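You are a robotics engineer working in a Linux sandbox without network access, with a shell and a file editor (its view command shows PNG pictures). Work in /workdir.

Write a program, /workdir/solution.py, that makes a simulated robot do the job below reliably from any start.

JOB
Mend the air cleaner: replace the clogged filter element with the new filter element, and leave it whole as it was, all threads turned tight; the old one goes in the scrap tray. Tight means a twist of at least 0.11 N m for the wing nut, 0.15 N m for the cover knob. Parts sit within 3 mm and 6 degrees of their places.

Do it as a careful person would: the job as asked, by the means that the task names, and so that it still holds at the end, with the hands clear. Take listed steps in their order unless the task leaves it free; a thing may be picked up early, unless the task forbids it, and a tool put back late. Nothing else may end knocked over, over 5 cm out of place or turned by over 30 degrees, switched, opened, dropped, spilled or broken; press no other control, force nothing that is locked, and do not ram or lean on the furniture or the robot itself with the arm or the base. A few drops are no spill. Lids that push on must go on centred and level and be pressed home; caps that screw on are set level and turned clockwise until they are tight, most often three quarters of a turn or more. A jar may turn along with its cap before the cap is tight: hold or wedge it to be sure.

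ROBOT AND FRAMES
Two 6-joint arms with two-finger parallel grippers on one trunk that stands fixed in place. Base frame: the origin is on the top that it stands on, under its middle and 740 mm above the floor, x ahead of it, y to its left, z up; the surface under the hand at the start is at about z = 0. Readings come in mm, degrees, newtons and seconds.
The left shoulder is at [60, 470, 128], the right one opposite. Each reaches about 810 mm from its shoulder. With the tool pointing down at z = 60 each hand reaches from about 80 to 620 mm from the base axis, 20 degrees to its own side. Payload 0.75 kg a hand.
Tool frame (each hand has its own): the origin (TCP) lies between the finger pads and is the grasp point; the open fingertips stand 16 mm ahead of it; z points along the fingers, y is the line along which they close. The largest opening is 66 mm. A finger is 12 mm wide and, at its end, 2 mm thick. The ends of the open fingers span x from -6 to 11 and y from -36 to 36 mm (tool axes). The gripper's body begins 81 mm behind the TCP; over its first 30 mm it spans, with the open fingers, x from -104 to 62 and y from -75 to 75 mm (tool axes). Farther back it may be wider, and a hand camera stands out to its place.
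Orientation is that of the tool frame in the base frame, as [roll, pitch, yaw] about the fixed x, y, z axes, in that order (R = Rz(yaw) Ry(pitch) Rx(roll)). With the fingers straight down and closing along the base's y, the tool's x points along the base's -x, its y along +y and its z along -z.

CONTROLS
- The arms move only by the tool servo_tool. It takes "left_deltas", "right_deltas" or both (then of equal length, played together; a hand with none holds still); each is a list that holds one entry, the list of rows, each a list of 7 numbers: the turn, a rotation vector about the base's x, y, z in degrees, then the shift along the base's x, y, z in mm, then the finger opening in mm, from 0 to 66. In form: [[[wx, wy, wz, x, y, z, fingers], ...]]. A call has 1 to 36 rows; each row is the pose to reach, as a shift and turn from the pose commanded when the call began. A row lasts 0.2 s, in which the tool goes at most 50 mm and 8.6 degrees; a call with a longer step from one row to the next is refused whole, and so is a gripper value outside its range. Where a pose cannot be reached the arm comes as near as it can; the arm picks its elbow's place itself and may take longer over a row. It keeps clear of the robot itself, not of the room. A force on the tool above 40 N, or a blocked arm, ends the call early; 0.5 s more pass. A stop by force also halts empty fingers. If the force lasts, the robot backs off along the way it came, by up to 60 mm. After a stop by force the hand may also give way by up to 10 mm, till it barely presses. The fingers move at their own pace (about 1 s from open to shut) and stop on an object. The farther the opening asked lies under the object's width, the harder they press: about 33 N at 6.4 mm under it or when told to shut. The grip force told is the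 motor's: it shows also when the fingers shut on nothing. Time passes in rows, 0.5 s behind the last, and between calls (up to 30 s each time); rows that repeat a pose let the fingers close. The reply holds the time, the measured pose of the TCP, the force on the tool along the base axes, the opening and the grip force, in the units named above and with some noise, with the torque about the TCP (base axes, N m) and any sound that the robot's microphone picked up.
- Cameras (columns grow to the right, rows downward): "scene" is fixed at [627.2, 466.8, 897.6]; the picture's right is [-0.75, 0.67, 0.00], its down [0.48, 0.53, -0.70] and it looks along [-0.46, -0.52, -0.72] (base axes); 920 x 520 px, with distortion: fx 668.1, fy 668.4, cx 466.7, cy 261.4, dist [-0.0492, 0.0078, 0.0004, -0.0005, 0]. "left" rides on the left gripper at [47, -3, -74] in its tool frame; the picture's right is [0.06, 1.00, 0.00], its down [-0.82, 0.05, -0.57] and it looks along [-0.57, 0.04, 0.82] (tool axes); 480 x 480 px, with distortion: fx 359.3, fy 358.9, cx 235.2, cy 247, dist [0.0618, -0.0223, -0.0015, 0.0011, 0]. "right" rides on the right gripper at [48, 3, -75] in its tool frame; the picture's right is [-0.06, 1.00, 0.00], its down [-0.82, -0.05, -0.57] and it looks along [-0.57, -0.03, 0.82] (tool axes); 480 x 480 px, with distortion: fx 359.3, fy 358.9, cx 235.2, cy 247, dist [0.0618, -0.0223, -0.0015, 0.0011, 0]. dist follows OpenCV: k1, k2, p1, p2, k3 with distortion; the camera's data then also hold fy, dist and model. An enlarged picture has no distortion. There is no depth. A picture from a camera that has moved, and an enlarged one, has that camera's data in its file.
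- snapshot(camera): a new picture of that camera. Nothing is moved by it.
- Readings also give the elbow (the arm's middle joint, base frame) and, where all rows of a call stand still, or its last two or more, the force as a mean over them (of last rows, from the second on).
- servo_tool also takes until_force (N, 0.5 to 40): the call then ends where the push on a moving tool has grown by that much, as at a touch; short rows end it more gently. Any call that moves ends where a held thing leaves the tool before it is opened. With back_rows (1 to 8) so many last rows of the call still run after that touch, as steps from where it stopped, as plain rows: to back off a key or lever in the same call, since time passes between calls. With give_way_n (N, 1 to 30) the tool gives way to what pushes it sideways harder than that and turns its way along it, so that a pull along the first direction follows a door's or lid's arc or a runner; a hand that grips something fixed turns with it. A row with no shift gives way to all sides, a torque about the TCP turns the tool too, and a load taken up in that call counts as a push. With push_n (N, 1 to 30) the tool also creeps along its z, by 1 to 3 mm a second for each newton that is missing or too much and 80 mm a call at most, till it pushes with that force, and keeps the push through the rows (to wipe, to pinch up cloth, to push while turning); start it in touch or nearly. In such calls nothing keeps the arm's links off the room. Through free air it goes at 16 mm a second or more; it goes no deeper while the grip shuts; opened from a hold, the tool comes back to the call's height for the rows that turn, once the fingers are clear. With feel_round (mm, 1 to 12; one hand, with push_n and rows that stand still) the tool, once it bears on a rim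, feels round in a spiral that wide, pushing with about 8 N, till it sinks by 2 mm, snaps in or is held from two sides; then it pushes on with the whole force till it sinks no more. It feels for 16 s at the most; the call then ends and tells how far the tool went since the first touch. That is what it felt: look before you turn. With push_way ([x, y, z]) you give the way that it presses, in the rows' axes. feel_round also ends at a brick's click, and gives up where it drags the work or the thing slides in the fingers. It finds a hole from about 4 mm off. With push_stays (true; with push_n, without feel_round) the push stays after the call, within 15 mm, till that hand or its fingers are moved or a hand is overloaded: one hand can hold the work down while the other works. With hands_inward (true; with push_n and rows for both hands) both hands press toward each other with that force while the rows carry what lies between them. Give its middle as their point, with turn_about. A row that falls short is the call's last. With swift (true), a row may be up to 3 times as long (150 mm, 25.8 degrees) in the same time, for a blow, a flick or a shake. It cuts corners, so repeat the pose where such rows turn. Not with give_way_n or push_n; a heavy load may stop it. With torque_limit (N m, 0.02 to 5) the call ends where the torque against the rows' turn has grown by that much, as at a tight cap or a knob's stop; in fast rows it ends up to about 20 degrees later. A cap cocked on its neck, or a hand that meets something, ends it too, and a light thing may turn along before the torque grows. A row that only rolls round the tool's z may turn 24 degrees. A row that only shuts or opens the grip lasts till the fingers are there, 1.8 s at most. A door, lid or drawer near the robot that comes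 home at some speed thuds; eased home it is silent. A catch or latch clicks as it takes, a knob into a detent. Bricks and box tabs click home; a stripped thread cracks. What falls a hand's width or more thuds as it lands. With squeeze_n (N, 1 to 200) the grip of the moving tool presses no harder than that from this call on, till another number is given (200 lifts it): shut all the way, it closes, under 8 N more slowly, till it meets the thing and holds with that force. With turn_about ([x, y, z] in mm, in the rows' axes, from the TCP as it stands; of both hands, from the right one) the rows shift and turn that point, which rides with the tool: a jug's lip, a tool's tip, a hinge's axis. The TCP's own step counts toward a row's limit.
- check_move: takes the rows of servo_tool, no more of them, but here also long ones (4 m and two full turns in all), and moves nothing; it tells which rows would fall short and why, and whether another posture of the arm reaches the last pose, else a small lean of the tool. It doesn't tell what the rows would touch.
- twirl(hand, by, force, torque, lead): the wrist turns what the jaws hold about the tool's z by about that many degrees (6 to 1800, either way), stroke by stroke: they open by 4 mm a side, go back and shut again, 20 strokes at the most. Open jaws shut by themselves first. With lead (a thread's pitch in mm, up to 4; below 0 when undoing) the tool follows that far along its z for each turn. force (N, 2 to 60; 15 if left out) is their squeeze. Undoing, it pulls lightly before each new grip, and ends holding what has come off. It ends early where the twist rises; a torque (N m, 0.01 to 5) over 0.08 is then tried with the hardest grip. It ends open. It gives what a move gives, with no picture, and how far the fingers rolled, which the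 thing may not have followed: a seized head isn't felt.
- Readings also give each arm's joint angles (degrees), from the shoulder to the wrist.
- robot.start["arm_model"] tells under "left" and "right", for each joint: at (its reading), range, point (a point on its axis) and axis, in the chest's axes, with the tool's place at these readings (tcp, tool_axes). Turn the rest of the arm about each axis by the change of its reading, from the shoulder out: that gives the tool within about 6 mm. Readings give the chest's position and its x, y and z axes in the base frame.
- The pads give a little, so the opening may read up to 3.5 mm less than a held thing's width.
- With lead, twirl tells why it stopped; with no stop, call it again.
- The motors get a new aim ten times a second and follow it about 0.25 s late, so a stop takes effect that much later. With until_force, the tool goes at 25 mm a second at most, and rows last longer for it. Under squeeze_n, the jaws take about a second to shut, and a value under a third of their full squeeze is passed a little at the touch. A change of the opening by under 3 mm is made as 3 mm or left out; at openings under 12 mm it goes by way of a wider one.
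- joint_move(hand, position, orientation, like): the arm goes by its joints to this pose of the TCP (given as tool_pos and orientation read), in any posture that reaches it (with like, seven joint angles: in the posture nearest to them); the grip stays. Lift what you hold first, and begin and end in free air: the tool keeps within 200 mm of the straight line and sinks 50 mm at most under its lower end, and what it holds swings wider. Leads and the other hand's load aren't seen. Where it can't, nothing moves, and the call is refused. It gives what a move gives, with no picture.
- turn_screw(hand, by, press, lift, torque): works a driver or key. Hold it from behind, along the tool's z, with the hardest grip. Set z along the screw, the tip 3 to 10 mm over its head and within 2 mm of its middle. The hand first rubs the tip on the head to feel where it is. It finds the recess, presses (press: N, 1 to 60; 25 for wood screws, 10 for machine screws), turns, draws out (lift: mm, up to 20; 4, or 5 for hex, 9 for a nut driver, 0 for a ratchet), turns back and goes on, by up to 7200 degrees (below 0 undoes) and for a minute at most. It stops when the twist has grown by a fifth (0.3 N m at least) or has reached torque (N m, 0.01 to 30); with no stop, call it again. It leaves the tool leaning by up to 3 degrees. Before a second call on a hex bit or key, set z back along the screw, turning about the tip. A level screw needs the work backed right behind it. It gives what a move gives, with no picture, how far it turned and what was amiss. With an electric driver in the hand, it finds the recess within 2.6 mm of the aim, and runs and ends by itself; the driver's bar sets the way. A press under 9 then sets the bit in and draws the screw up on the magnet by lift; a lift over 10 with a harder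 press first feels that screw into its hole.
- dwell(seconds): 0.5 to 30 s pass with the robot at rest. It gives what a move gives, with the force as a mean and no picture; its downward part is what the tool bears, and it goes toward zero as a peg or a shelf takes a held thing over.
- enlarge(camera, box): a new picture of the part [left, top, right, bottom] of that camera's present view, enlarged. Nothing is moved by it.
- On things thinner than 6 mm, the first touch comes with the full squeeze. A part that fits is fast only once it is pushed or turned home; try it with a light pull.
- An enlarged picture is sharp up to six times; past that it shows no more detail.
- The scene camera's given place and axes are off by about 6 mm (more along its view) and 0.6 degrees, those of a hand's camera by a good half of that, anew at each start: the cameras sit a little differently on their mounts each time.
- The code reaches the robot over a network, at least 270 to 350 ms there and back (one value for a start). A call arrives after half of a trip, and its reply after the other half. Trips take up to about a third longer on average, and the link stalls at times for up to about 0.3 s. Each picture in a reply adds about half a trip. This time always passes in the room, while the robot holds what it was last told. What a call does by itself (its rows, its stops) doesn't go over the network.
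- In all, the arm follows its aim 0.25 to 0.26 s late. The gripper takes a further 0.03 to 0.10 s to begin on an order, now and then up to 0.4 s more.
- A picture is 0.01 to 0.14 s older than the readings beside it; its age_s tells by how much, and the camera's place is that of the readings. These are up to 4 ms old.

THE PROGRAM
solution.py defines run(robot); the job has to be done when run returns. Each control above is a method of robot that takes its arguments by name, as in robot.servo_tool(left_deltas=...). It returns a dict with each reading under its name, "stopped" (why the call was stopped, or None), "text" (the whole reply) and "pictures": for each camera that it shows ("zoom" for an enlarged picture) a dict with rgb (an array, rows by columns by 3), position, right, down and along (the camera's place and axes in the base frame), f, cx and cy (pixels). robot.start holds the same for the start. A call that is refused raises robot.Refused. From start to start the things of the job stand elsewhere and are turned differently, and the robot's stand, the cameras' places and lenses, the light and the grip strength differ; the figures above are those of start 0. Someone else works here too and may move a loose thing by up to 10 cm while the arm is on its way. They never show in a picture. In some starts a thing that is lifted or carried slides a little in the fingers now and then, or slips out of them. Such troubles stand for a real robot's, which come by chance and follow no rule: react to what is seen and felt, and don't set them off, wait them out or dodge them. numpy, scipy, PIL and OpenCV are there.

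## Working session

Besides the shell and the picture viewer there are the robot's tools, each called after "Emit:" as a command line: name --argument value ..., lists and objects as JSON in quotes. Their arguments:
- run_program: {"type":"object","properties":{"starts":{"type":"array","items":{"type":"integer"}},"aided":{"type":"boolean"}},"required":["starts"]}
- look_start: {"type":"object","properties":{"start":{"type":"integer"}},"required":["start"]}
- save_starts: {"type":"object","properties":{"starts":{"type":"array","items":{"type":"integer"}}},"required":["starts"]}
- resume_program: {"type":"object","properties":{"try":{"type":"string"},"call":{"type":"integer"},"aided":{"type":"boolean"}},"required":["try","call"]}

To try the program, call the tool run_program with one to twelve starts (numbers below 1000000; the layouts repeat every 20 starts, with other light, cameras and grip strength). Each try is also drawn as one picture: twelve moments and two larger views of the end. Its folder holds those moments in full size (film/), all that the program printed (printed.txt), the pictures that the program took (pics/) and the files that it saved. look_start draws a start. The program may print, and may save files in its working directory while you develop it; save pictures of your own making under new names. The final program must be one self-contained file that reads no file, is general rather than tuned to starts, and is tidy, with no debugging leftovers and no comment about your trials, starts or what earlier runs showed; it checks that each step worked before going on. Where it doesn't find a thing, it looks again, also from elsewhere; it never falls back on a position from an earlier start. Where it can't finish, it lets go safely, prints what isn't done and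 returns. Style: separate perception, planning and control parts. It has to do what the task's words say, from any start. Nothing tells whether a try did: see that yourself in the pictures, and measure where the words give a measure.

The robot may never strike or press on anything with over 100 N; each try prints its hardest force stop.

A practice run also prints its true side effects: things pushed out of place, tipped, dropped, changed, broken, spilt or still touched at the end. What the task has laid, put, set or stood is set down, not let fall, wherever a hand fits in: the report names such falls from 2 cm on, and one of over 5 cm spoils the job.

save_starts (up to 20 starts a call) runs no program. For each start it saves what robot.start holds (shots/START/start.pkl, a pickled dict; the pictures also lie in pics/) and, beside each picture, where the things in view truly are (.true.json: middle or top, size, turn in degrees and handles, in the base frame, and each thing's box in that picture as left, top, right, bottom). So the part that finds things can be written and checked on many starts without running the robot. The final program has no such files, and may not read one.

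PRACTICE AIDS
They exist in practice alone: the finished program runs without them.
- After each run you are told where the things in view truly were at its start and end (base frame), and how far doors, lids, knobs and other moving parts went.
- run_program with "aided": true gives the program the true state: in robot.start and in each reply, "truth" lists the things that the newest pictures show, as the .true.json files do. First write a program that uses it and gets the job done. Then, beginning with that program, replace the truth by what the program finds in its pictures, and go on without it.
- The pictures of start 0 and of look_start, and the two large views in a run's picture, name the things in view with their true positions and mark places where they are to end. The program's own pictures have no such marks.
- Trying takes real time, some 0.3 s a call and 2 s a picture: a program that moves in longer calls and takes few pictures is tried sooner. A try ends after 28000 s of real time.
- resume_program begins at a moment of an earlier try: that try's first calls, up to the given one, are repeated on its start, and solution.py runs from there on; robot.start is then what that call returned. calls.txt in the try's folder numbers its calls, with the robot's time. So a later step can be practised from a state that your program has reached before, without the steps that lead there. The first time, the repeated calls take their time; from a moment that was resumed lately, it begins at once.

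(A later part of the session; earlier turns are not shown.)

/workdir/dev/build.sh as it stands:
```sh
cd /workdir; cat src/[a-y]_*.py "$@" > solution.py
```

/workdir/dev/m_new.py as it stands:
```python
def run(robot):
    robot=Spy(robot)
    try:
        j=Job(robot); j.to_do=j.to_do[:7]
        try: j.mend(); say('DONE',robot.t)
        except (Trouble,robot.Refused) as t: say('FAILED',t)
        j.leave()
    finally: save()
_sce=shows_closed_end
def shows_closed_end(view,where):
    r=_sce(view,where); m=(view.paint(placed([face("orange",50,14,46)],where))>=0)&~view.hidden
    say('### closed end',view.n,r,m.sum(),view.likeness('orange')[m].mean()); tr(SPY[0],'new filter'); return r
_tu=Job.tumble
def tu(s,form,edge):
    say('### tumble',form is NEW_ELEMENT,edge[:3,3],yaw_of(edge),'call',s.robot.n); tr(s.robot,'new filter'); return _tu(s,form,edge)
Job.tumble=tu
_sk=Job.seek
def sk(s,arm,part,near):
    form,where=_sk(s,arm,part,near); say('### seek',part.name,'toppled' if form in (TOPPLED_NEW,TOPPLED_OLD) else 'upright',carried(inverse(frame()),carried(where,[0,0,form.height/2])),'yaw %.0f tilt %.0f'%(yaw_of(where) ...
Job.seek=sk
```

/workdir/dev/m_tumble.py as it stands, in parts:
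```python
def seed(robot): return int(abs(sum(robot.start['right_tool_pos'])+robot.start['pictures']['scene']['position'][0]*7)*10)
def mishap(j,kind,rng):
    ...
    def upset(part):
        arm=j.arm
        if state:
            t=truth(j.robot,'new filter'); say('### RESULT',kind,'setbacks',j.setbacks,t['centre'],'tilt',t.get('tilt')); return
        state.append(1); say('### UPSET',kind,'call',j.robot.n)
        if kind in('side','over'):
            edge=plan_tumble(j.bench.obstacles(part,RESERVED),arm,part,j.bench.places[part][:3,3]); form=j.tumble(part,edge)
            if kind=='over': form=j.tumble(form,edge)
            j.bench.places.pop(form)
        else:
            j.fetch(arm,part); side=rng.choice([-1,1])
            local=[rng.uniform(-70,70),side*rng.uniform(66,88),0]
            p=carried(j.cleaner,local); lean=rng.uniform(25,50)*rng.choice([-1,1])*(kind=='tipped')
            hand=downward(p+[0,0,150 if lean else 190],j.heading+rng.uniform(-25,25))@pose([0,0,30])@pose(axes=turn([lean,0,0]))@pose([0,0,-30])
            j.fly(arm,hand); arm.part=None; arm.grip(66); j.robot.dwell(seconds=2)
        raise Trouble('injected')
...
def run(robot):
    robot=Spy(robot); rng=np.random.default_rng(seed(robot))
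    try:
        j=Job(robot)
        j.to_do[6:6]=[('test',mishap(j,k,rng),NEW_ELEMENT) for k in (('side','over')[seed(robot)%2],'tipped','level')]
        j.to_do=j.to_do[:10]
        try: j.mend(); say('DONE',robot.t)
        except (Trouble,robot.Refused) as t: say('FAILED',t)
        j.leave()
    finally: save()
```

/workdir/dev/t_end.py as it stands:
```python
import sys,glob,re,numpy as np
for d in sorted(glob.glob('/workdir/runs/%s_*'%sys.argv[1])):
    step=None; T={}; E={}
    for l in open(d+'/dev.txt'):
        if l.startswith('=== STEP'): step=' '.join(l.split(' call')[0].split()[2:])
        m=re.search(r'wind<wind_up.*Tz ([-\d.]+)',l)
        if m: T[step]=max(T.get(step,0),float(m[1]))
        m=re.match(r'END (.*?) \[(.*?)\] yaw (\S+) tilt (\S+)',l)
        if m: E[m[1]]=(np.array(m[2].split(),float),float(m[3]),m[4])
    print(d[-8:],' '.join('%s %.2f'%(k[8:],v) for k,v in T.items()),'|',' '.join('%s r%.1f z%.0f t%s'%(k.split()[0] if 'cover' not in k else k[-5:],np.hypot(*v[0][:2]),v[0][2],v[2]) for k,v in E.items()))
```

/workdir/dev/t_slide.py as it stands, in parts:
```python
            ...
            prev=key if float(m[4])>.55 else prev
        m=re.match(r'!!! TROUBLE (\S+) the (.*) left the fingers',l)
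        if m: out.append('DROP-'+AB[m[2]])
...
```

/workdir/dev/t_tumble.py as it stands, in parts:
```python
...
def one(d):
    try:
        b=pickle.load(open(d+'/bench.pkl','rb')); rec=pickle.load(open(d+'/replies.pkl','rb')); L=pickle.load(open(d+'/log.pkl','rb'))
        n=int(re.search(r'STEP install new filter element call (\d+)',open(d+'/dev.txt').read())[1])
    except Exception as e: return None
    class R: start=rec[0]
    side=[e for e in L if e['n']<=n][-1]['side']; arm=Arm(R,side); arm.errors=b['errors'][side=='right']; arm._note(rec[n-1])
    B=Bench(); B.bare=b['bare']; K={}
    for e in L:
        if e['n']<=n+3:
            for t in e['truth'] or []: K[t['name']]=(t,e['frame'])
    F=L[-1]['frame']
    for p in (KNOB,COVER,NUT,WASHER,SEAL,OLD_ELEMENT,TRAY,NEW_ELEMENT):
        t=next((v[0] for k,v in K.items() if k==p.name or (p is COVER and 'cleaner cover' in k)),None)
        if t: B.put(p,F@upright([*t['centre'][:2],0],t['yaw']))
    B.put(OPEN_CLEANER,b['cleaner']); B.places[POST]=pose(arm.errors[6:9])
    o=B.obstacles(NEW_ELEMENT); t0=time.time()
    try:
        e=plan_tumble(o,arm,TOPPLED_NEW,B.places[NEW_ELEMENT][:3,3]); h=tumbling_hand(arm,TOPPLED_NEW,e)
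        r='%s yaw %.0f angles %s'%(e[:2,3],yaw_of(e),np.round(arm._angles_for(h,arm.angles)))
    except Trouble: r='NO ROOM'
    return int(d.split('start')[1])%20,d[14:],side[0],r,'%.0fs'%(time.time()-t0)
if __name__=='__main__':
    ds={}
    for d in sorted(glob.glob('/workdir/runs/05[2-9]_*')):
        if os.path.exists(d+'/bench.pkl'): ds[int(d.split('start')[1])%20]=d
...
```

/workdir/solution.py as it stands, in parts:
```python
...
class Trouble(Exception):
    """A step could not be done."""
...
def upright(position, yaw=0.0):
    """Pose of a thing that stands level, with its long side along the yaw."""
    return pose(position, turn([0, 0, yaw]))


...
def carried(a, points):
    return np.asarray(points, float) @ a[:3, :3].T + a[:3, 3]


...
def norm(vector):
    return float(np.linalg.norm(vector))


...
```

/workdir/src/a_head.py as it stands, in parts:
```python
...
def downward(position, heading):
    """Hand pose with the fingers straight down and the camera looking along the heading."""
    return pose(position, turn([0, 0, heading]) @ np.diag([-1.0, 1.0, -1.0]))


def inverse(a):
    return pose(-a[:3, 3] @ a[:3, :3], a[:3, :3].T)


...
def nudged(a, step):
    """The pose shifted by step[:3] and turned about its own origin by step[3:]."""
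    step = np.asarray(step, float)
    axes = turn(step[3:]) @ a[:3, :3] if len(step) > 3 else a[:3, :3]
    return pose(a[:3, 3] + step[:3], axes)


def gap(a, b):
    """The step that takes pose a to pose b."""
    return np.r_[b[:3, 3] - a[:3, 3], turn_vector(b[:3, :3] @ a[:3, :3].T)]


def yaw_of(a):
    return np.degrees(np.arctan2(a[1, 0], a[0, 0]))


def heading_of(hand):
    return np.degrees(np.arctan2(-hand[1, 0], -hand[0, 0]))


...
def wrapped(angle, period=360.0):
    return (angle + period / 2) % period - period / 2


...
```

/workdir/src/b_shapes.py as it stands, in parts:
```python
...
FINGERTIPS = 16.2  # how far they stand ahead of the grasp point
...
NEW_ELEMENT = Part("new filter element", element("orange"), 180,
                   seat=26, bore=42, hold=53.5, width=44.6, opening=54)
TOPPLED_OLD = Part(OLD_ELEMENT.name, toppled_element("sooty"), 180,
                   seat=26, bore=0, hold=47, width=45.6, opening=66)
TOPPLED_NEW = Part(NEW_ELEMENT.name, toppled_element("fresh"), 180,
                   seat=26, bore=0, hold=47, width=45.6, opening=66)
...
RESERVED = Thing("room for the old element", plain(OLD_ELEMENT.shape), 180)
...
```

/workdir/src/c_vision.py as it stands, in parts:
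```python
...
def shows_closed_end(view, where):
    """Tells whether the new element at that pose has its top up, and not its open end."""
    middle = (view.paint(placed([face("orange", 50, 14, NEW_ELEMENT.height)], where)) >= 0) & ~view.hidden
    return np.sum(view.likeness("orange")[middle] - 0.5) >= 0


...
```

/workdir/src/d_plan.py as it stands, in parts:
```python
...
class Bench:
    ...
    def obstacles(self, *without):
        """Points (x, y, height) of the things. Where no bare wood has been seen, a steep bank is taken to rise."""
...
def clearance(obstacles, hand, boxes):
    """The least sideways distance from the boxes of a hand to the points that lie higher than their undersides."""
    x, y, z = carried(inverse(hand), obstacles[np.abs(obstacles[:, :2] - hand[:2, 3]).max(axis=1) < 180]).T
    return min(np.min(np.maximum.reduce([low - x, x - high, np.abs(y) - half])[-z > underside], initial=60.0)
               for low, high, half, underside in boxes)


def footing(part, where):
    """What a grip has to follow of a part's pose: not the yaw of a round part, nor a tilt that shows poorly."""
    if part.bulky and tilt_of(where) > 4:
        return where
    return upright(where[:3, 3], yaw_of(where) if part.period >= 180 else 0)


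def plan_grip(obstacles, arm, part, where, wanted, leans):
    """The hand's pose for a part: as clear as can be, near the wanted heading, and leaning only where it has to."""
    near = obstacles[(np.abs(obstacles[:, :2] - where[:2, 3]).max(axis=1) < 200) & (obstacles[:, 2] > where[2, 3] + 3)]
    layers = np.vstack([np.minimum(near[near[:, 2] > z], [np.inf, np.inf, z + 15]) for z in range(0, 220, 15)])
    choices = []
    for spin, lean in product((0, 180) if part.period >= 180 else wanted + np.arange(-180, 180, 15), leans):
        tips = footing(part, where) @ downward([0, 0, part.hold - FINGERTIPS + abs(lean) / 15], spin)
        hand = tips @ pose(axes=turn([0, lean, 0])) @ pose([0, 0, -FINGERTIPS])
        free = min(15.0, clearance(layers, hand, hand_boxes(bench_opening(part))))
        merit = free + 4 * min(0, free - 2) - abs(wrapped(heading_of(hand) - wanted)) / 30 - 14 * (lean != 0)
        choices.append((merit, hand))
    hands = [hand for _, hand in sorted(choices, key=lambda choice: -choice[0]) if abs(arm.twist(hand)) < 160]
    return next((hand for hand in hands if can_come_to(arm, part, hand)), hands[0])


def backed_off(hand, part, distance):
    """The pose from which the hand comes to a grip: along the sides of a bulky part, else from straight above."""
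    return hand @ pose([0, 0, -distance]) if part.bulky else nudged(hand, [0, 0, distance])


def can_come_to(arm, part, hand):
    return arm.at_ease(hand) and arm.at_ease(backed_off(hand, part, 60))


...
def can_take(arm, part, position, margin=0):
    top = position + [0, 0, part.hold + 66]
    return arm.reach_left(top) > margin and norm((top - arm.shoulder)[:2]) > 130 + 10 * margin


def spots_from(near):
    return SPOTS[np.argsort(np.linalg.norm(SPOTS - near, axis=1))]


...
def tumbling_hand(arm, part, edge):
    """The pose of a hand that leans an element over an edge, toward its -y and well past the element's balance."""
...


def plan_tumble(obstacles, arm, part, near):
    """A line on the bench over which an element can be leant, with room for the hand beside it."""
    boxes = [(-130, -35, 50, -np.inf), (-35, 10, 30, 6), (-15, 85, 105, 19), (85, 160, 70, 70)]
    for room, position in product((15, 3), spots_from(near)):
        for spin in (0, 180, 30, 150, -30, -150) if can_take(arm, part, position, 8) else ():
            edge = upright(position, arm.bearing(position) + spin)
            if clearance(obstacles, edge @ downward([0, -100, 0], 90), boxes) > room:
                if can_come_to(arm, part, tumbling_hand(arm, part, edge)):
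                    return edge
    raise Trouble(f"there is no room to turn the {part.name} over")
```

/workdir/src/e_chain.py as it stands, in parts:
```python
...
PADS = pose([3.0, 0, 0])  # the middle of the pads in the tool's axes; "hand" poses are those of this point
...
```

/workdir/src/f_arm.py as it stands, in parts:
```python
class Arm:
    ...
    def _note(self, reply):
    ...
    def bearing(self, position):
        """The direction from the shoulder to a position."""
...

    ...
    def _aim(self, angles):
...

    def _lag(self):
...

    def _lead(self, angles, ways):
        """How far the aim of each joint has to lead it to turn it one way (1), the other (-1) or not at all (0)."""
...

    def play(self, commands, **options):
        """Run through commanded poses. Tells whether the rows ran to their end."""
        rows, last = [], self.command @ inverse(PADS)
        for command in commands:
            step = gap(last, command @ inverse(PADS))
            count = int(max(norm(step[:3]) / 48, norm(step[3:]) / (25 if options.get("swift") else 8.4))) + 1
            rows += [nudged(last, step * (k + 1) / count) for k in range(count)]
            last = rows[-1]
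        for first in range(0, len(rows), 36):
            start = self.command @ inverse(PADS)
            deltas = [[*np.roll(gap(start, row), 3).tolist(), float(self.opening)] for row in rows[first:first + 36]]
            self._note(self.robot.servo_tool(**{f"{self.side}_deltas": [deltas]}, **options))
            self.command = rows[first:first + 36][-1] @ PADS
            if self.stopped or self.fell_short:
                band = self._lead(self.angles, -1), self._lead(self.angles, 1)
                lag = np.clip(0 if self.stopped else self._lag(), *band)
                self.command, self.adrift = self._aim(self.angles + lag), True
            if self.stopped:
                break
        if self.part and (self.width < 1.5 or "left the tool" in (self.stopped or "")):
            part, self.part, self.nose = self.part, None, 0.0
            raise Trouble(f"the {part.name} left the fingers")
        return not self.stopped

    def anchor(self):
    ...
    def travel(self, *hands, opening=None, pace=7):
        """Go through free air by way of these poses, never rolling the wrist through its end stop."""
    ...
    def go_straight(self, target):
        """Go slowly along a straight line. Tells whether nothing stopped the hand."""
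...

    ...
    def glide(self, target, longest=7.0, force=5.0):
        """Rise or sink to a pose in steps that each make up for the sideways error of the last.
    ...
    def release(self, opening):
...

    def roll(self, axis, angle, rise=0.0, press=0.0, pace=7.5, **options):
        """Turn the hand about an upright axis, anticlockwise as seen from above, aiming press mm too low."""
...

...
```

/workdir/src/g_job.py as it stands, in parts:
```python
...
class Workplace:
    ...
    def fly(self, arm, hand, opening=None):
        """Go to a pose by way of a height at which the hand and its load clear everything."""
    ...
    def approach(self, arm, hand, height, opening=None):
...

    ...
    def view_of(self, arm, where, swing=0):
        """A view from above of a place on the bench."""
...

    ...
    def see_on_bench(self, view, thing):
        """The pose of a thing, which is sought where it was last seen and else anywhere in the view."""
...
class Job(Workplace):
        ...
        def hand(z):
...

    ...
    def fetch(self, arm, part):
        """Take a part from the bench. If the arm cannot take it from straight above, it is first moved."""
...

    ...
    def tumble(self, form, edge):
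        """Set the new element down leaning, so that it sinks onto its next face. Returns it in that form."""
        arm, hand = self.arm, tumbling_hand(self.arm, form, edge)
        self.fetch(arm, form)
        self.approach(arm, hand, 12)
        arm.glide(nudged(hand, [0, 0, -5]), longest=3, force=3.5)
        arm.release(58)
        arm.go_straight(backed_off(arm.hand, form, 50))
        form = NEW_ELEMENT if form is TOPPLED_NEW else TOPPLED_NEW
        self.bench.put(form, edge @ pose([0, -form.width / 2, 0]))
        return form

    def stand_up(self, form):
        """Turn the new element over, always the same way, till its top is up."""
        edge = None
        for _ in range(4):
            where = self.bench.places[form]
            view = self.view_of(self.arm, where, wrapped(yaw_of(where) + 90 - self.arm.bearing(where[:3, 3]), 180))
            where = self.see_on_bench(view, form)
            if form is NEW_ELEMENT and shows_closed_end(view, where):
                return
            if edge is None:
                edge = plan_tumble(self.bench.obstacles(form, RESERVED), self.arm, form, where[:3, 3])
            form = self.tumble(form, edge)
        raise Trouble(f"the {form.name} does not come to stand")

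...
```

```bash
cd /workdir; python - <<'E'
def sub(f,a,b):
    t=open(f).read(); assert t.count(a)==1,(f,a,t.count(a)); open(f,'w').write(t.replace(a,b))
B,C,D,F,G='src/b_shapes.py','src/c_vision.py','src/d_plan.py','src/f_arm.py','src/g_job.py'
sub(F,'''        for first in range(0, len(rows), 36):
            start = self.command @ inverse(PADS)
            deltas = [[*np.roll(gap(start, row), 3).tolist(), float(self.opening)] for row in rows[first:first + 36]]
            self._note(self.robot.servo_tool(**{f"{self.side}_deltas": [deltas]}, **options))
            self.command = rows[first:first + 36][-1] @ PADS
            if self.stopped or self.fell_short:
                band = self._lead(self.angles, -1), self._lead(self.angles, 1)
                lag = np.clip(0 if self.stopped else self._lag(), *band)
                self.command, self.adrift = self._aim(self.angles + lag), True
            if self.stopped:
                break
''','''        rows, later = rows[:36], [row @ PADS for row in rows[36:]]
        deltas = [[*np.roll(gap(start, row), 3).tolist(), float(self.opening)] for row in rows]
        self._note(self.robot.servo_tool(**{f"{self.side}_deltas": [deltas]}, **options))
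        self.command = rows[-1] @ PADS
        if self.stopped or self.fell_short:
            band = self._lead(self.angles, -1), self._lead(self.angles, 1)
            lag = np.clip(0 if self.stopped else self._lag(), *band)
            self.command, self.adrift = self._aim(self.angles + lag), True
''')
sub(F,'''        rows, last = [], self.command @ inverse(PADS)
''','''        start = self.command @ inverse(PADS)
        rows, last = [], start
''')
sub(F,'''left the fingers")
        return not self.stopped
''','''left the fingers")
        return not self.stopped and (not later or self.play(later, **options))
''')
sub(G,'''            except Trouble:
                if self.setbacks''','''            except (Trouble, self.robot.Refused):
                if self.setbacks''')
sub(G,'''        self.fetch(arm, form)
        self.approach(arm, hand, 12)
        arm.glide(nudged(hand, [0, 0, -5]), longest=3, force=3.5)
        arm.release(58)
        arm.go_straight(backed_off(arm.hand, form, 50))
''','''        above = downward(hand[:3, 3] + [0, 0, 75], heading_of(hand))
        self.fetch(arm, form)
        self.fly(arm, above)
        self.approach(arm, hand, 12)
        arm.glide(nudged(hand, [0, 0, -5]), longest=3, force=3.5)
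        arm.release(58)
        arm.travel(backed_off(arm.hand, form, 50), above)
''')
sub(G,'''        edge = None
        for _ in range(4):
            where = self.bench.places[form]
            view = self.view_of(self.arm, where, wrapped(yaw_of(where) + 90 - self.arm.bearing(where[:3, 3]), 180))
            where = self.see_on_bench(view, form)
            if form is NEW_ELEMENT and shows_closed_end(view, where):
                return
            if edge is None:
                edge = plan_tumble(self.bench.obstacles(form, RESERVED), self.arm, form, where[:3, 3])
''','''        arm, edge = self.arm, None
        for _ in range(4):
            where = self.bench.places[form]
            if form is NEW_ELEMENT:
                across = wrapped(yaw_of(where) + 90 - arm.bearing(where[:3, 3]), 180)
                view = self.view_of(arm, where, across)
                if shows_closed_end(view, self.see_on_bench(view, form)):
                    return
            if edge is None:
                edge = plan_tumble(self.bench.obstacles(form, RESERVED), arm, form, where[:3, 3])
''')
sub(D,'''    choices = []
    for spin, lean in product((0, 180) if part.period >= 180 else wanted + np.arange(-180, 180, 15), leans):
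        tips = footing(part, where) @ downward([0, 0, part.hold - FINGERTIPS + abs(lean) / 15], spin)
''','''    spins = (0, 180) if part.period >= 180 else wanted + np.arange(-180, 180, 15)
    slides = (0, 18, -18) if part in (TOPPLED_OLD, TOPPLED_NEW) else [0]
    choices = []
    for spin, lean, slide in product(spins, leans, slides):
        tips = footing(part, where) @ downward([slide, 0, part.hold - FINGERTIPS + abs(lean) / 15], spin)
''')
sub(D,'''        choices.append((merit, hand))''','''        choices.append((merit - abs(slide) / 2, hand))''')
sub(D,'''(0, 180, 30, 150, -30, -150) if''','''(0, 180, 30, 150, -30, -150, 60, 120, -60, -120) if''')
E
awk 'length>120{print FILENAME": "FNR}' src/*.py; grep -n "def play" -A26 src/f_arm.py
sed -i "s#runs/05\[2-9\]_\*#runs/05[2-9]_*#" dev/t_tumble.py; timeout 560 python dev/t_tumble.py 2>&1 | cut -c1-100 | tail -21
```

```text
107:    def play(self, commands, **options):
108-        """Run through commanded poses. Tells whether the rows ran to their end."""
109-        start = self.command @ inverse(PADS)
110-        rows, last = [], start
111-        for command in commands:
112-            step = gap(last, command @ inverse(PADS))
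113-            count = int(max(norm(step[:3]) / 48, norm(step[3:]) / (25 if options.get("swift") else 8.4))) + 1
114-            rows += [nudged(last, step * (k + 1) / count) for k in range(count)]
115-            last = rows[-1]
116-        rows, later = rows[:36], [row @ PADS for row in rows[36:]]
117-        deltas = [[*np.roll(gap(start, row), 3).tolist(), float(self.opening)] for row in rows]
118-        self._note(self.robot.servo_tool(**{f"{self.side}_deltas": [deltas]}, **options))
119-        self.command = rows[-1] @ PADS
120-        if self.stopped or self.fell_short:
121-            band = self._lead(self.angles, -1), self._lead(self.angles, 1)
122-            lag = np.clip(0 if self.stopped else self._lag(), *band)
123-            self.command, self.adrift = self._aim(self.angles + lag), True
124-        if self.part and (self.width < 1.5 or "left the tool" in (self.stopped or "")):
125-            part, self.part, self.nose = self.part, None, 0.0
126-            raise Trouble(f"the {part.name} left the fingers")
127-        return not self.stopped and (not later or self.play(later, **options))
128-
129-    def anchor(self):
130-        """In free air, tell the robot the commanded pose outright if the two have come apart."""
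131-        if self.adrift:
132-            tool = self.command @ inverse(PADS)
133-            angles = Rotation.from_matrix(tool[:3, :3]).as_euler("xyz", degrees=True)
0 055_start600 r [ 170. -260.] yaw -116 angles [104.  14. 133. -36.  82.  64.] 71s
1 059_start701 r [ 420. -370.] yaw -104 angles [  44.    5.  148. -107.   45.   61.] 95s
2 056_start622 r [380. -80.] yaw -129 angles [ 73.  47.  69. -52.  90.  35.] 58s
3 059_start703 l [310. 290.] yaw -66 angles [ 77.  11. 140. -60.  66.  59.] 14s
4 059_start1104 l [150. 260.] yaw -68 angles [109.  15. 131. -43.  81.  63.] 2s
5 058_start1105 r [370. -80.] yaw -11 angles [ 32.  20. 123. 103.  39. -45.] 7s
6 058_start1106 l [360. 360.] yaw 161 angles [-11.  26. 112.  42.  86. -53.] 89s
7 058_start1107 l [410. 150.] yaw -158 angles [ 20.  19. 125. 107.  42. -46.] 4s
8 059_start708 l [410. 260.] yaw -90 angles [  52.   11.  138. -102.   43.   59.] 14s
9 059_start709 l [300. 340.] yaw 31 angles [ 41.  35.  94. -16. 109.  76.] 0s
10 059_start710 l [450. 280.] yaw -84 angles [  46.   11.  139. -102.   45.   58.] 13s
11 056_start631 r [  40. -240.] yaw 100 angles [ 59.  15. 133.  36.  82. -66.] 34s
12 059_start712 l [160. 250.] yaw 118 angles [ 25.  18. 127.  42.  83. -62.] 3s
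13 059_start713 l [240. 370.] yaw 29 angles [ 45.  27. 109. -14. 101.  76.] 9s
14 059_start414 r [ 380. -340.] yaw -96 angles [  55.    2.  153. -104.   48.   58.] 120s
15 059_start715 l [380. 180.] yaw -164 angles [ 24.  14. 135. 100.  45. -52.] 75s
16 059_start716 r [ 300. -170.] yaw 21 angles [ 18.  18. 126.  71.  65. -48.] 0s
17 055_start617 l [320. 260.] yaw -7 angles [ 58.  35.  94. -32. 100.  60.] 1s
18 058_start1118 l [350. 200.] yaw -12 angles [ 61.  47.  71. -39. 109.  51.] 72s
19 059_start719 l [390. 150.] yaw -162 angles [ 23.  17. 128. 105.  40. -46.] 3s
```

```bash
cd /workdir; python - <<'E'
t=open('src/d_plan.py').read()
i=t.index('def plan_tumble(')
t=t[:i]+'''def plan_tumble(obstacles, arm, part, near):
    """A line on the bench over which an element can be leant, with room for the hand beside it."""
    boxes = [(-130, -35, 50, -np.inf), (-35, 10, 30, 6), (-15, 85, 105, 19), (85, 160, 70, 70)]
    spots = [position for position in spots_from(near) if can_take(arm, part, position, 8)]
    for room, skews, spacing in ((15, (0, 30, -30), 3), (3, (0, 30, -30), 1), (3, (60, -60), 1)):
        for position, skew, side in product(spots[::spacing], skews, (0, 180)):
            edge = upright(position, arm.bearing(position) + skew + side)
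            if clearance(obstacles, edge @ downward([0, -100, 0], 90), boxes) > room:
                if can_come_to(arm, part, tumbling_hand(arm, part, edge)):
                    return edge
    raise Trouble(f"there is no room to turn the {part.name} over")
'''
open('src/d_plan.py','w').write(t)
t=open('dev/m_tumble.py').read()
# staged drops along the way the element is really carried: from its place toward the stud
t=t.replace("""            j.fetch(arm,part); side=rng.choice([-1,1])
            local=[rng.uniform(-70,70),side*rng.uniform(66,88),0]
            p=carried(j.cleaner,local);""","""            src=j.bench.places[part][:3,3]*[1,1,0]; j.fetch(arm,part); loc=carried(inverse(j.cleaner),src); k=1/max(abs(loc[0])/95,abs(loc[1])/60)
            p=carried(j.cleaner,loc*k+loc/norm(loc)*rng.uniform(-5,35));""")
t=t.replace("for k in (('side','over')[seed(robot)%2],'tipped','level')]","for k in ('tipped','level')]").replace("        j.to_do=j.to_do[:10]\n","")
open('dev/m_tumble.py','w').write(t)
E
awk 'length>120{print FILENAME": "FNR}' src/*.py; sh dev/build.sh dev/hook.py dev/m_new.py dev/m_tumble.py; python -c "import ast;ast.parse(open('solution.py').read())"
```

```text
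(no output)
```

Emit:
run_program --starts '[741,742,743,744,745,746,748,750,753,754,757,758]' --aided true

```text
start 741: the program ran to its end; ended at 2245 s after 1551 calls; force stops 0; side effects: none; picture: runs/064_start741/film.png
truly, at the start (base frame, mm): new filter element middle [119.0, -272.0, 23.0], turned 6.0 degrees; air cleaner cover middle [220.0, -120.0, 68.0], turned 90.0 degrees; cover knob middle [220.0, -120.0, 121.0], turned 90.0 degrees
truly, at the end (base frame, mm): air cleaner cover middle [220.0, -120.0, 68.0], turned 90.0 degrees; cover knob middle [220.0, -120.0, 121.0], turned -120.0 degrees; clogged filter element middle [101.0, 149.0, 27.0], turned 90.0 degrees; scrap top [100.0, 150.0, 4.0], turned 90.0 degrees; scrap tray middle [100.0, 150.0, 15.0], turned 90.0 degrees

start 742: the program ran to its end; ended at 1883 s after 1288 calls; force stops 0; side effects: none; picture: runs/064_start742/film.png
truly, at the start (base frame, mm): new filter element middle [55.0, -270.0, 23.0], turned -132.0 degrees; air cleaner cover middle [120.0, -120.0, 68.0], turned 90.0 degrees; cover knob middle [120.0, -120.0, 121.0], turned 90.0 degrees; scrap top [0.0, 150.0, 4.0], turned 90.0 degrees
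truly, at the end (base frame, mm): new filter element middle [55.0, -245.0, 30.0], turned -78.0 degrees; foam sleeve middle [120.0, -120.0, 43.0], turned 90.0 degrees; sealing washer middle [284.0, -284.0, 4.0], turned 89.0 degrees; wide washer middle [244.0, -35.0, 2.0], turned 90.0 degrees; air cleaner cover middle [284.0, -175.0, 42.0], turned 90.0 degrees; wing nut middle [224.0, -284.0, 9.0], turned -111.0 degrees; cover knob middle [154.0, -276.0, 11.0], turned -113.0 degrees; clogged filter element middle [143.0, 53.0, 23.0], turned 90.0 degrees; scrap top [0.0, 150.0, 4.0], turned 90.0 degrees; scrap tray middle [0.0, 150.0, 15.0], turned 90.0 degrees

start 743: the program ran to its end; ended at 2230 s after 1546 calls; force stops 0; side effects: none; picture: runs/064_start743/film.png
truly, at the start (base frame, mm): new filter element middle [213.0, 212.0, 23.0], turned -123.0 degrees; air cleaner cover middle [180.0, 20.0, 68.0], turned -90.0 degrees; cover knob middle [180.0, 20.0, 121.0], turned -90.0 degrees; scrap top [300.0, -250.0, 4.0], turned -90.0 degrees; scrap tray middle [300.0, -250.0, 15.0], turned -90.0 degrees; leaflet middle [503.0, 149.0, 133.0], turned -108.0 degrees
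truly, at the end (base frame, mm): air cleaner cover middle [180.0, 19.0, 68.0], turned -90.0 degrees; cover knob middle [180.0, 20.0, 121.0], turned -86.0 degrees; clogged filter element middle [301.0, -249.0, 27.0], turned -90.0 degrees; scrap top [300.0, -250.0, 4.0], turned -90.0 degrees; scrap tray middle [300.0, -250.0, 15.0], turned -90.0 degrees; leaflet middle [503.0, 149.0, 133.0], turned -108.0 degrees

start 744: the program ran to its end; ended at 2472 s after 1683 calls; force stops 0; side effects: none; picture: runs/064_start744/film.png
truly, at the start (base frame, mm): new filter element middle [121.0, 232.0, 23.0], turned 23.0 degrees; air cleaner cover middle [180.0, 20.0, 68.0], turned -90.0 degrees; cover knob middle [180.0, 20.0, 121.0], turned -90.0 degrees; scrap top [300.0, -250.0, 4.0], turned -90.0 degrees; scrap tray middle [300.0, -250.0, 15.0], turned -90.0 degrees; leaflet middle [571.0, -17.0, 133.0], turned -96.0 degrees
truly, at the end (base frame, mm): air cleaner cover middle [180.0, 19.0, 68.0], turned -91.0 degrees; cover knob middle [180.0, 20.0, 121.0], turned -83.0 degrees; clogged filter element middle [299.0, -248.0, 27.0], turned -90.0 degrees; scrap top [300.0, -250.0, 4.0], turned -90.0 degrees; scrap tray middle [300.0, -250.0, 15.0], turned -90.0 degrees

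start 745: the program ran to its end; ended at 1802 s after 1156 calls; force stops 0; side effects: none; picture: runs/064_start745/film.png
truly, at the start (base frame, mm): new filter element middle [307.0, -102.0, 23.0], turned -172.0 degrees; air cleaner cover middle [170.0, -20.0, 68.0], turned 90.0 degrees; cover knob middle [170.0, -20.0, 121.0], turned 90.0 degrees; scrap tray middle [50.0, 250.0, 15.0], turned 90.0 degrees
truly, at the end (base frame, mm): new filter element middle [263.0, -52.0, 28.0], turned -40.0 degrees; foam sleeve middle [165.0, -12.0, 43.0], turned 99.0 degrees; sealing washer middle [173.0, -253.0, 4.0], turned 90.0 degrees; wide washer middle [302.0, -181.0, 2.0], turned 83.0 degrees; air cleaner cover middle [54.0, -236.0, 42.0], turned 90.0 degrees; wing nut middle [232.0, -182.0, 9.0], turned -104.0 degrees; cover knob middle [172.0, -184.0, 11.0], turned -113.0 degrees; clogged filter element middle [295.0, 8.0, 23.0], turned 95.0 degrees; scrap top [50.0, 250.0, 4.0], turned 90.0 degrees; scrap tray middle [50.0, 250.0, 15.0], turned 90.0 degrees

start 746: the program ran to its end; ended at 1431 s after 942 calls; force stops 0; side effects: none; picture: runs/064_start746/film.png
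truly, at the start (base frame, mm): new filter element middle [338.0, 220.0, 23.0], turned 36.0 degrees; air cleaner cover middle [230.0, 70.0, 68.0], turned -90.0 degrees; cover knob middle [230.0, 70.0, 121.0], turned -90.0 degrees; scrap top [350.0, -200.0, 4.0], turned -90.0 degrees; scrap tray middle [350.0, -200.0, 15.0], turned -90.0 degrees; leaflet middle [522.0, 190.0, 133.0], turned -90.0 degrees
truly, at the end (base frame, mm): new filter element middle [308.0, 159.0, 29.0], turned 111.0 degrees; foam sleeve middle [230.0, 70.0, 43.0], turned -90.0 degrees; sealing washer middle [298.0, 298.0, 4.0], turned -90.0 degrees; wide washer middle [226.0, 296.0, 2.0], turned -90.0 degrees; air cleaner cover middle [63.0, 166.0, 42.0], turned -91.0 degrees; wing nut middle [165.0, 224.0, 9.0], turned -90.0 degrees; cover knob middle [226.0, 227.0, 11.0], turned 99.0 degrees; clogged filter element middle [345.0, -10.0, 23.0], turned -90.0 degrees; scrap top [350.0, -200.0, 4.0], turned -90.0 degrees; scrap tray middle [350.0, -200.0, 15.0], turned -90.0 degrees; leaflet middle [522.0, 190.0, 133.0], turned -90.0 degrees

start 748: the program ran to its end; ended at 2273 s after 1519 calls; force stops 0; side effects: none; picture: runs/064_start748/film.png
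truly, at the start (base frame, mm): new filter element middle [313.0, 246.0, 23.0], turned 17.0 degrees; air cleaner cover middle [230.0, 70.0, 68.0], turned -90.0 degrees; cover knob middle [230.0, 70.0, 121.0], turned -90.0 degrees; scrap top [350.0, -200.0, 4.0], turned -90.0 degrees; scrap tray middle [350.0, -200.0, 15.0], turned -90.0 degrees; leaflet middle [563.0, 10.0, 133.0], turned -92.0 degrees
truly, at the end (base frame, mm): air cleaner cover middle [230.0, 70.0, 68.0], turned -90.0 degrees; cover knob middle [230.0, 70.0, 121.0], turned -100.0 degrees; clogged filter element middle [349.0, -200.0, 27.0], turned -90.0 degrees; scrap top [350.0, -200.0, 4.0], turned -90.0 degrees; scrap tray middle [350.0, -200.0, 15.0], turned -90.0 degrees

start 750: the program ran to its end; ended at 3019 s after 2095 calls; force stops 1, the hardest at 50 N; side effects: none; picture: runs/064_start750/film.png
truly, at the start (base frame, mm): new filter element middle [345.0, 239.0, 23.0], turned 151.0 degrees; air cleaner cover middle [230.0, 70.0, 68.0], turned -90.0 degrees; cover knob middle [230.0, 70.0, 121.0], turned -90.0 degrees; scrap top [350.0, -200.0, 4.0], turned -90.0 degrees; scrap tray middle [350.0, -200.0, 15.0], turned -90.0 degrees; leaflet middle [598.0, 67.0, 133.0], turned -82.0 degrees
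truly, at the end (base frame, mm): air cleaner cover middle [230.0, 69.0, 68.0], turned -90.0 degrees; cover knob middle [230.0, 70.0, 121.0], turned -91.0 degrees; clogged filter element middle [350.0, -198.0, 27.0], turned -90.0 degrees; scrap top [350.0, -200.0, 4.0], turned -90.0 degrees; scrap tray middle [350.0, -200.0, 15.0], turned -90.0 degrees

start 753: the program ran to its end; ended at 2532 s after 1809 calls; force stops 0; side effects: none; picture: runs/064_start753/film.png
truly, at the start (base frame, mm): new filter element middle [251.0, 271.0, 23.0], turned -35.0 degrees; air cleaner cover middle [130.0, -30.0, 68.0], turned -90.0 degrees; cover knob middle [130.0, -30.0, 121.0], turned -90.0 degrees; scrap top [250.0, -300.0, 4.0], turned -90.0 degrees; leaflet middle [461.0, -89.0, 133.0], turned -79.0 degrees; scrap tray middle [250.0, -300.0, 15.0], turned -90.0 degrees
truly, at the end (base frame, mm): air cleaner cover middle [130.0, -31.0, 68.0], turned -89.0 degrees; cover knob middle [161.0, 125.0, 14.0], turned 108.0 degrees; clogged filter element middle [257.0, -5.0, 23.0], turned -91.0 degrees; scrap top [250.0, -300.0, 4.0], turned -90.0 degrees; scrap tray middle [250.0, -300.0, 15.0], turned -90.0 degrees; leaflet middle [463.0, -92.0, 133.0], turned -79.0 degrees

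start 754: the program ran to its end; ended at 2486 s after 1645 calls; force stops 0; side effects: none; picture: runs/064_start754/film.png
truly, at the start (base frame, mm): new filter element middle [61.0, -198.0, 23.0], turned 92.0 degrees; air cleaner cover middle [170.0, -120.0, 68.0], turned 90.0 degrees; cover knob middle [170.0, -120.0, 121.0], turned 90.0 degrees; scrap top [50.0, 150.0, 4.0], turned 90.0 degrees
truly, at the end (base frame, mm): air cleaner cover middle [170.0, -120.0, 68.0], turned 90.0 degrees; cover knob middle [170.0, -120.0, 121.0], turned -114.0 degrees; clogged filter element middle [47.0, 149.0, 27.0], turned 90.0 degrees; scrap top [50.0, 150.0, 4.0], turned 90.0 degrees; scrap tray middle [50.0, 150.0, 15.0], turned 90.0 degrees

start 757: the program ran to its end; ended at 2152 s after 1514 calls; force stops 0; side effects: none; picture: runs/064_start757/film.png
truly, at the start (base frame, mm): new filter element middle [321.0, 250.0, 23.0], turned -83.0 degrees; air cleaner cover middle [130.0, 70.0, 68.0], turned -90.0 degrees; cover knob middle [130.0, 70.0, 121.0], turned -90.0 degrees; scrap top [250.0, -200.0, 4.0], turned -90.0 degrees; scrap tray middle [250.0, -200.0, 15.0], turned -90.0 degrees; leaflet middle [509.0, 27.0, 133.0], turned -94.0 degrees
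truly, at the end (base frame, mm): air cleaner cover middle [130.0, 70.0, 68.0], turned -91.0 degrees; cover knob middle [130.0, 70.0, 121.0], turned -92.0 degrees; clogged filter element middle [249.0, -202.0, 27.0], turned -90.0 degrees; scrap top [250.0, -200.0, 4.0], turned -90.0 degrees; scrap tray middle [250.0, -200.0, 15.0], turned -90.0 degrees

start 758: the program ran to its end; ended at 3015 s after 1893 calls; force stops 0; side effects: none; picture: runs/064_start758/film.png
truly, at the start (base frame, mm): new filter element middle [328.0, 159.0, 23.0], turned 93.0 degrees; air cleaner cover middle [180.0, 120.0, 68.0], turned -90.0 degrees; cover knob middle [180.0, 120.0, 121.0], turned -90.0 degrees; scrap top [300.0, -150.0, 4.0], turned -90.0 degrees; scrap tray middle [300.0, -150.0, 15.0], turned -90.0 degrees; leaflet middle [551.0, 183.0, 133.0], turned -90.0 degrees
truly, at the end (base frame, mm): new filter element middle [355.0, 201.0, 23.0], turned -9.0 degrees; foam sleeve middle [171.0, 119.0, 43.0], turned -93.0 degrees; sealing washer middle [298.0, 64.0, 4.0], turned -84.0 degrees; wide washer middle [57.0, 256.0, 2.0], turned -90.0 degrees; air cleaner cover middle [338.0, 328.0, 42.0], turned -91.0 degrees; wing nut middle [58.0, 176.0, 9.0], turned -111.0 degrees; cover knob middle [177.0, 277.0, 11.0], turned 103.0 degrees; clogged filter element middle [171.0, -54.0, 23.0], turned -90.0 degrees; scrap top [300.0, -150.0, 4.0], turned -90.0 degrees; scrap tray middle [300.0, -150.0, 15.0], turned -90.0 degrees; leaflet middle [551.0, 183.0, 133.0], turned -90.0 degrees
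```

```bash
cd /workdir; for d in runs/064_*; do echo "== ${d#*start}"; grep "### seek\|### RES\|!!! TR\|FAILED\|DONE" $d/dev.txt | grep -v "injected" | sed -e 's/new filter element//' -e 's/!!! TROUBLE//' -e "s/\[.*call/call/; s/'centre': //; s/'yaw': //; s/'tilt'://" -e 's/<recover.*do_next_step[^ ]*//; s/<stand_up<recover//; s/### //' | cut -c1-100 | awk '{k=substr($0,1,14); if(k!=p && k!=q || /DONE|FAILED|RESULT/) print; q=p; p=k}' | head -9; done; python dev/t_end.py 064 | cut -c1-190
```

```text
== 741
seek  upright call 672 true {[135.0, -240.0, 28.0], 94.0,  16}
RESULT tipped setbacks 1 [135.0, -240.0, 28.0] tilt 16
seek  toppled call 746 true {[93.0, -244.0, 23.0], 104.0,  90}
RESULT level setbacks 1 [267.0, -358.0, 23.0] tilt 0
 slide_on<install<do_next_step<att the  catches on the foam sleeve
seek  upright call 914 true {[340.0, -40.0, 23.0], 90.0,  0}
DONE 2240.6
== 742
seek  upright call 739 true {[55.0, -245.0, 30.0], -78.0,  11}
RESULT tipped setbacks 1 [55.0, -245.0, 30.0] tilt 11
 see_on_bench<pick<fetch<upset the  is not where it was
seek  upright call 802 true {[55.0, -245.0, 30.0], -78.0,  11}
RESULT level setbacks 2 [55.0, -245.0, 30.0] tilt 11
 see_on_bench<pick<fetch<install the  is not where it was
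seek  upright call 912 true {[55.0, -245.0, 30.0], -78.0,  11}
FAILED the  is not where it was
== 743
seek  upright call 671 true {[184.0, 140.0, 30.0], -115.0,  11}
RESULT tipped setbacks 1 [184.0, 140.0, 30.0] tilt 11
 see_on_bench<pick<fetch<upset the  is not where it was
seek  upright call 749 true {[184.0, 140.0, 30.0], -115.0,  11}
RESULT level setbacks 1 [196.0, 201.0, 23.0] tilt 0
 slide_on<install<do_next_step<att the  catches on the foam sleeve
seek  upright call 899 true {[194.0, 199.0, 23.0], -90.0,  0}
DONE 2226.2
== 744
seek  upright call 677 true {[131.0, 141.0, 30.0], 61.0,  12}
 see_on_bench<stand_up the  is not where it was
RESULT tipped setbacks 3 [134.0, 193.0, 23.0] tilt 0
RESULT level setbacks 1 [157.0, 154.0, 29.0] tilt 9
 slide_on<install<do_next_step<att the  catches on the foam sleeve
seek  upright call 1020 true {[130.0, 194.0, 23.0], 93.0,  0}
DONE 2468.1
== 745
seek  upright call 714 true {[256.0, -78.0, 23.0], -82.0,  0}
RESULT tipped setbacks 1 [256.0, -78.0, 23.0] tilt 0
 see_on_bench<pick<move_to_room<recover the  is not where it was
seek  toppled call 852 true {[264.0, -49.0, 28.0], -41.0,  106}
 pick<move_to_room the fingers are not around the 
seek  upright call 924 true {[263.0, -52.0, 28.0], -40.0,  101}
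 see_on_bench<pick<move_to_room<recover the  is not where it was
FAILED the  is not where it was
== 746
seek  upright call 672 true {[308.0, 159.0, 29.0], 111.0,  19}
 see_on_bench<stand_up the  is not where it was
FAILED the  is not where it was
== 748
seek  upright call 715 true {[295.0, 157.0, 30.0], 117.0,  21}
 see_on_bench<pick<move_to_room<recover the  is not where it was
RESULT tipped setbacks 2 [336.0, 218.0, 23.0] tilt 0
seek  toppled call 834 true {[337.0, 157.0, 27.0], 86.0,  90}
RESULT level setbacks 1 [424.0, 312.0, 23.0] tilt 0
 pick<fetch<install<do_next_step the fingers are not around the wide washer
seek wide washer upright call 1023 true {[359.0, 43.0, 2.0], -90.0,  0}
DONE 2268.6
== 750
seek  toppled call 690 true {[352.0, 179.0, 23.0], 101.0,  90}
RESULT tipped setbacks 1 [423.0, 316.0, 23.0] tilt 0
 see_on_bench<stand_up the  is not where it was
RESULT level setbacks 2 [423.0, 315.0, 23.0] tilt 0
 slide_on<install<do_next_step<att the  catches on the foam sleeve
seek  upright call 1073 true {[312.0, 248.0, 23.0], 90.0,  0}
DONE 3014.6
== 753
seek  toppled call 668 true {[211.0, 83.0, 31.0], -59.0,  67}
RESULT tipped setbacks 1 [311.0, 223.0, 23.0] tilt 0
RESULT level setbacks 1 [318.0, 175.0, 23.0] tilt 0
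 see_on_bench<pick<fetch<install the cover knob is not where it was
seek cover knob upright call 1517 true {[161.0, 125.0, 14.0], 108.0,  44}
FAILED the cover knob is not where it was
== 754
seek  toppled call 685 true {[96.0, -193.0, 30.0], 94.0,  67}
 see_on_bench<stand_up the  is not where it was
RESULT tipped setbacks 2 [403.0, -66.0, 23.0] tilt 0
RESULT level setbacks 1 [382.0, -48.0, 23.0] tilt 0
DONE 2480.5
== 757
seek  toppled call 697 true {[242.0, 148.0, 26.0], -47.0,  90}
RESULT tipped setbacks 1 [309.0, 251.0, 23.0] tilt 0
RESULT level setbacks 1 [309.0, 234.0, 23.0] tilt 0
 see_on_bench<pick<fetch<install the  is not where it was
seek  upright call 885 true {[320.0, 320.0, 23.0], -7.0,  0}
DONE 2148.3
== 758
seek  upright call 694 true {[303.0, 110.0, 23.0], 28.0,  180}
 stand_up the  does not come to stand
FAILED the  does not come to stand
start741 wing nut 0.33 cover knob 0.39 | new r0.0 z49 t0 foam r0.0 z43 t0 sealing r1.0 z76 t0 wide r0.0 z82 t0 wing r0.0 z93 t0 cover r0.0 z68 t0  knob r0.0 z121 t0
start742  | 
start743 wing nut 0.31 cover knob 0.34 | new r1.0 z49 t0 foam r1.4 z43 t0 sealing r0.0 z76 t0 wide r1.0 z82 t0 wing r0.0 z93 t0 cover r1.0 z68 t0  knob r0.0 z121 t0
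start744 wing nut 0.37 cover knob 0.34 | new r1.0 z49 t0 foam r0.0 z43 t0 sealing r1.0 z76 t0 wide r0.0 z82 t0 wing r0.0 z93 t0 cover r1.0 z68 t0  knob r0.0 z121 t0
start745  | 
start746  | 
start748 wing nut 0.33 cover knob 0.36 | new r1.0 z49 t0 foam r0.0 z43 t0 sealing r1.0 z76 t0 wide r1.0 z82 t0 wing r0.0 z93 t0 cover r0.0 z68 t0  knob r0.0 z121 t0
start750 wing nut 0.33 cover knob 0.45 | new r1.0 z49 t0 foam r1.0 z43 t0 sealing r1.4 z76 t0 wide r0.0 z82 t0 wing r0.0 z93 t0 cover r1.0 z68 t0  knob r0.0 z121 t0
start753 wing nut 0.35 | new r1.4 z49 t0 foam r1.0 z43 t0 sealing r1.0 z76 t0 wide r1.4 z82 t0 wing r0.0 z93 t0 cover r1.0 z68 t0
start754 wing nut 0.30 cover knob 0.35 | new r1.0 z49 t0 foam r0.0 z43 t0 sealing r0.0 z76 t0 wide r1.0 z82 t0 wing r0.0 z93 t0 cover r0.0 z68 t0  knob r0.0 z121 t0
start757 wing nut 0.36 cover knob 0.40 | new r0.0 z49 t0 foam r1.0 z43 t0 sealing r1.0 z76 t0 wide r1.0 z82 t0 wing r0.0 z93 t0 cover r0.0 z68 t0  knob r0.0 z121 t0
start758  | 
```

```bash
cd /workdir
grep "### seek\|### closed\|### tumble\|^TRUE\|!!! TR" runs/064_start758/dev.txt | cut -c1-130 | sed -n 2,22p; for s in 742 746; do echo == $s; grep "### seek" runs/064_start$s/dev.txt | cut -c1-170 | head -3; done; echo == 745; grep "### seek\|!!! TR" runs/064_start745/dev.txt | cut -c1-170 | sed -n 2,9p; echo == 750; grep -B3 "passed its limit" runs/064_start750/dev.txt | cut -c1-170
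```

```text
### seek new filter element upright [301.49 110.78 24.7 ] yaw 27 tilt 0 call 694 true {'centre': [303.0, 110.0, 23.0], 'yaw': 28.0
### closed end 698 False 1162 0.057417154
TRUE new filter element [303.0, 110.0, 23.0] yaw 28.0 tilt 180 [0.0, 46.0]
### tumble True [350. 240. 0.] -9.461964323355174 call 698
TRUE new filter element [303.0, 110.0, 23.0] yaw 28.0 tilt 180 [0.0, 46.0]
### tumble False [350. 240. 0.] -9.461964323355174 call 729
TRUE new filter element [303.0, 110.0, 23.0] yaw 28.0 tilt 180 [0.0, 46.0]
### closed end 766 False 1112 0.019608153
TRUE new filter element [354.0, 201.0, 23.0] yaw -9.0 tilt 180 [0.0, 46.0]
### tumble True [350. 240. 0.] -9.461964323355174 call 766
TRUE new filter element [354.0, 201.0, 23.0] yaw -9.0 tilt 180 [0.0, 46.0]
### tumble False [350. 240. 0.] -9.461964323355174 call 796
TRUE new filter element [354.0, 201.0, 23.0] yaw -9.0 tilt 180 [0.0, 46.0]
!!! TROUBLE stand_up<recover<do_next_step<att the new filter element does not come to stand
### seek new filter element upright [352.42 200.31 25.4 ] yaw -9 tilt 0 call 869 true {'centre': [354.0, 201.0, 23.0], 'yaw': -9.0
### closed end 873 False 1192 0.043363586
TRUE new filter element [354.0, 201.0, 23.0] yaw -9.0 tilt 180 [0.0, 46.0]
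### tumble True [350. 240. 0.] -9.461964323355174 call 873
TRUE new filter element [354.0, 201.0, 23.0] yaw -9.0 tilt 180 [0.0, 46.0]
### tumble False [350. 240. 0.] -9.461964323355174 call 903
TRUE new filter element [354.0, 201.0, 23.0] yaw -9.0 tilt 180 [0.0, 46.0]
== 742
### seek new filter element upright [ 50.02 -246.28 22.55] yaw -75 tilt 0 call 739 true {'centre': [55.0, -245.0, 30.0], 'yaw': -78.0, 'tilt': 11}
### seek new filter element upright [ 50.07 -245.69 22.44] yaw -75 tilt 0 call 802 true {'centre': [55.0, -245.0, 30.0], 'yaw': -78.0, 'tilt': 11}
### seek new filter element upright [ 49.99 -245.65 22.4 ] yaw -75 tilt 0 call 846 true {'centre': [55.0, -245.0, 30.0], 'yaw': -78.0, 'tilt': 11}
== 746
### seek new filter element upright [316.48 155.02 22.91] yaw 106 tilt 0 call 672 true {'centre': [308.0, 159.0, 29.0], 'yaw': 111.0, 'tilt': 19}
### seek new filter element upright [316.16 155.5 22.92] yaw 105 tilt 0 call 716 true {'centre': [308.0, 159.0, 29.0], 'yaw': 111.0, 'tilt': 19}
### seek new filter element upright [316.41 155.13 22.95] yaw 104 tilt 0 call 760 true {'centre': [308.0, 159.0, 29.0], 'yaw': 111.0, 'tilt': 19}
== 745
### seek new filter element upright [255.9 -77.87 22.01] yaw -84 tilt 1 call 714 true {'centre': [256.0, -78.0, 23.0], 'yaw': -82.0, 'tilt': 0}
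!!! TROUBLE upset<do_next_step<att<mend injected
### seek new filter element upright [258.17 -59.27 -8.71] yaw -44 tilt 15 call 796 true {'centre': [264.0, -49.0, 28.0], 'yaw': -41.0, 'tilt': 106}
!!! TROUBLE see_on_bench<pick<move_to_room<recover the new filter element is not where it was
### seek new filter element toppled [263.62 -48.87 27.82] yaw -42 tilt 15 call 852 true {'centre': [264.0, -49.0, 28.0], 'yaw': -41.0, 'tilt': 106}
!!! TROUBLE pick<move_to_room<recover<do_next_step the fingers are not around the new filter element
### seek new filter element upright [257.05 -64.38 -13.54] yaw -46 tilt 22 call 924 true {'centre': [263.0, -52.0, 28.0], 'yaw': -40.0, 'tilt': 101}
!!! TROUBLE see_on_bench<pick<move_to_room<recover the new filter element is not where it was
== 750
SEE new filter element see_held<slide_on c0.93 s0.99 v0.75 [239.7 63.8 28. ] moved [ 0.1 -1.1 6.3 -2.8 0.1 -0.2] ERR [ 0.9 2.3 -0.1] yaw 0.0 tilt 2.7/2
1517 t2160 l relax<release<install [238. 64.4 72.1] h-89 tl2.0 lag [-0.8 -0.4 -0.3] F [ 0 -3 -1] Tz -0.06 w 44.4  
1518 t2162 l grip<release<install [241.6 65. 74.5] h-89 tl2.1 lag [-0.6 -0.2 -0.3] F [ 4 -6 3] Tz -0.04 w 53.8  
1519 t2163 l go_straight<rise<install [241.6 63.5 84.5] h-89 tl2.3 lag [-0.3 -0. 0. ] F [ 1 -2 5] Tz 0.0 w 54.3 stopped in row 3 (left hand): the force on the tool passed
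```

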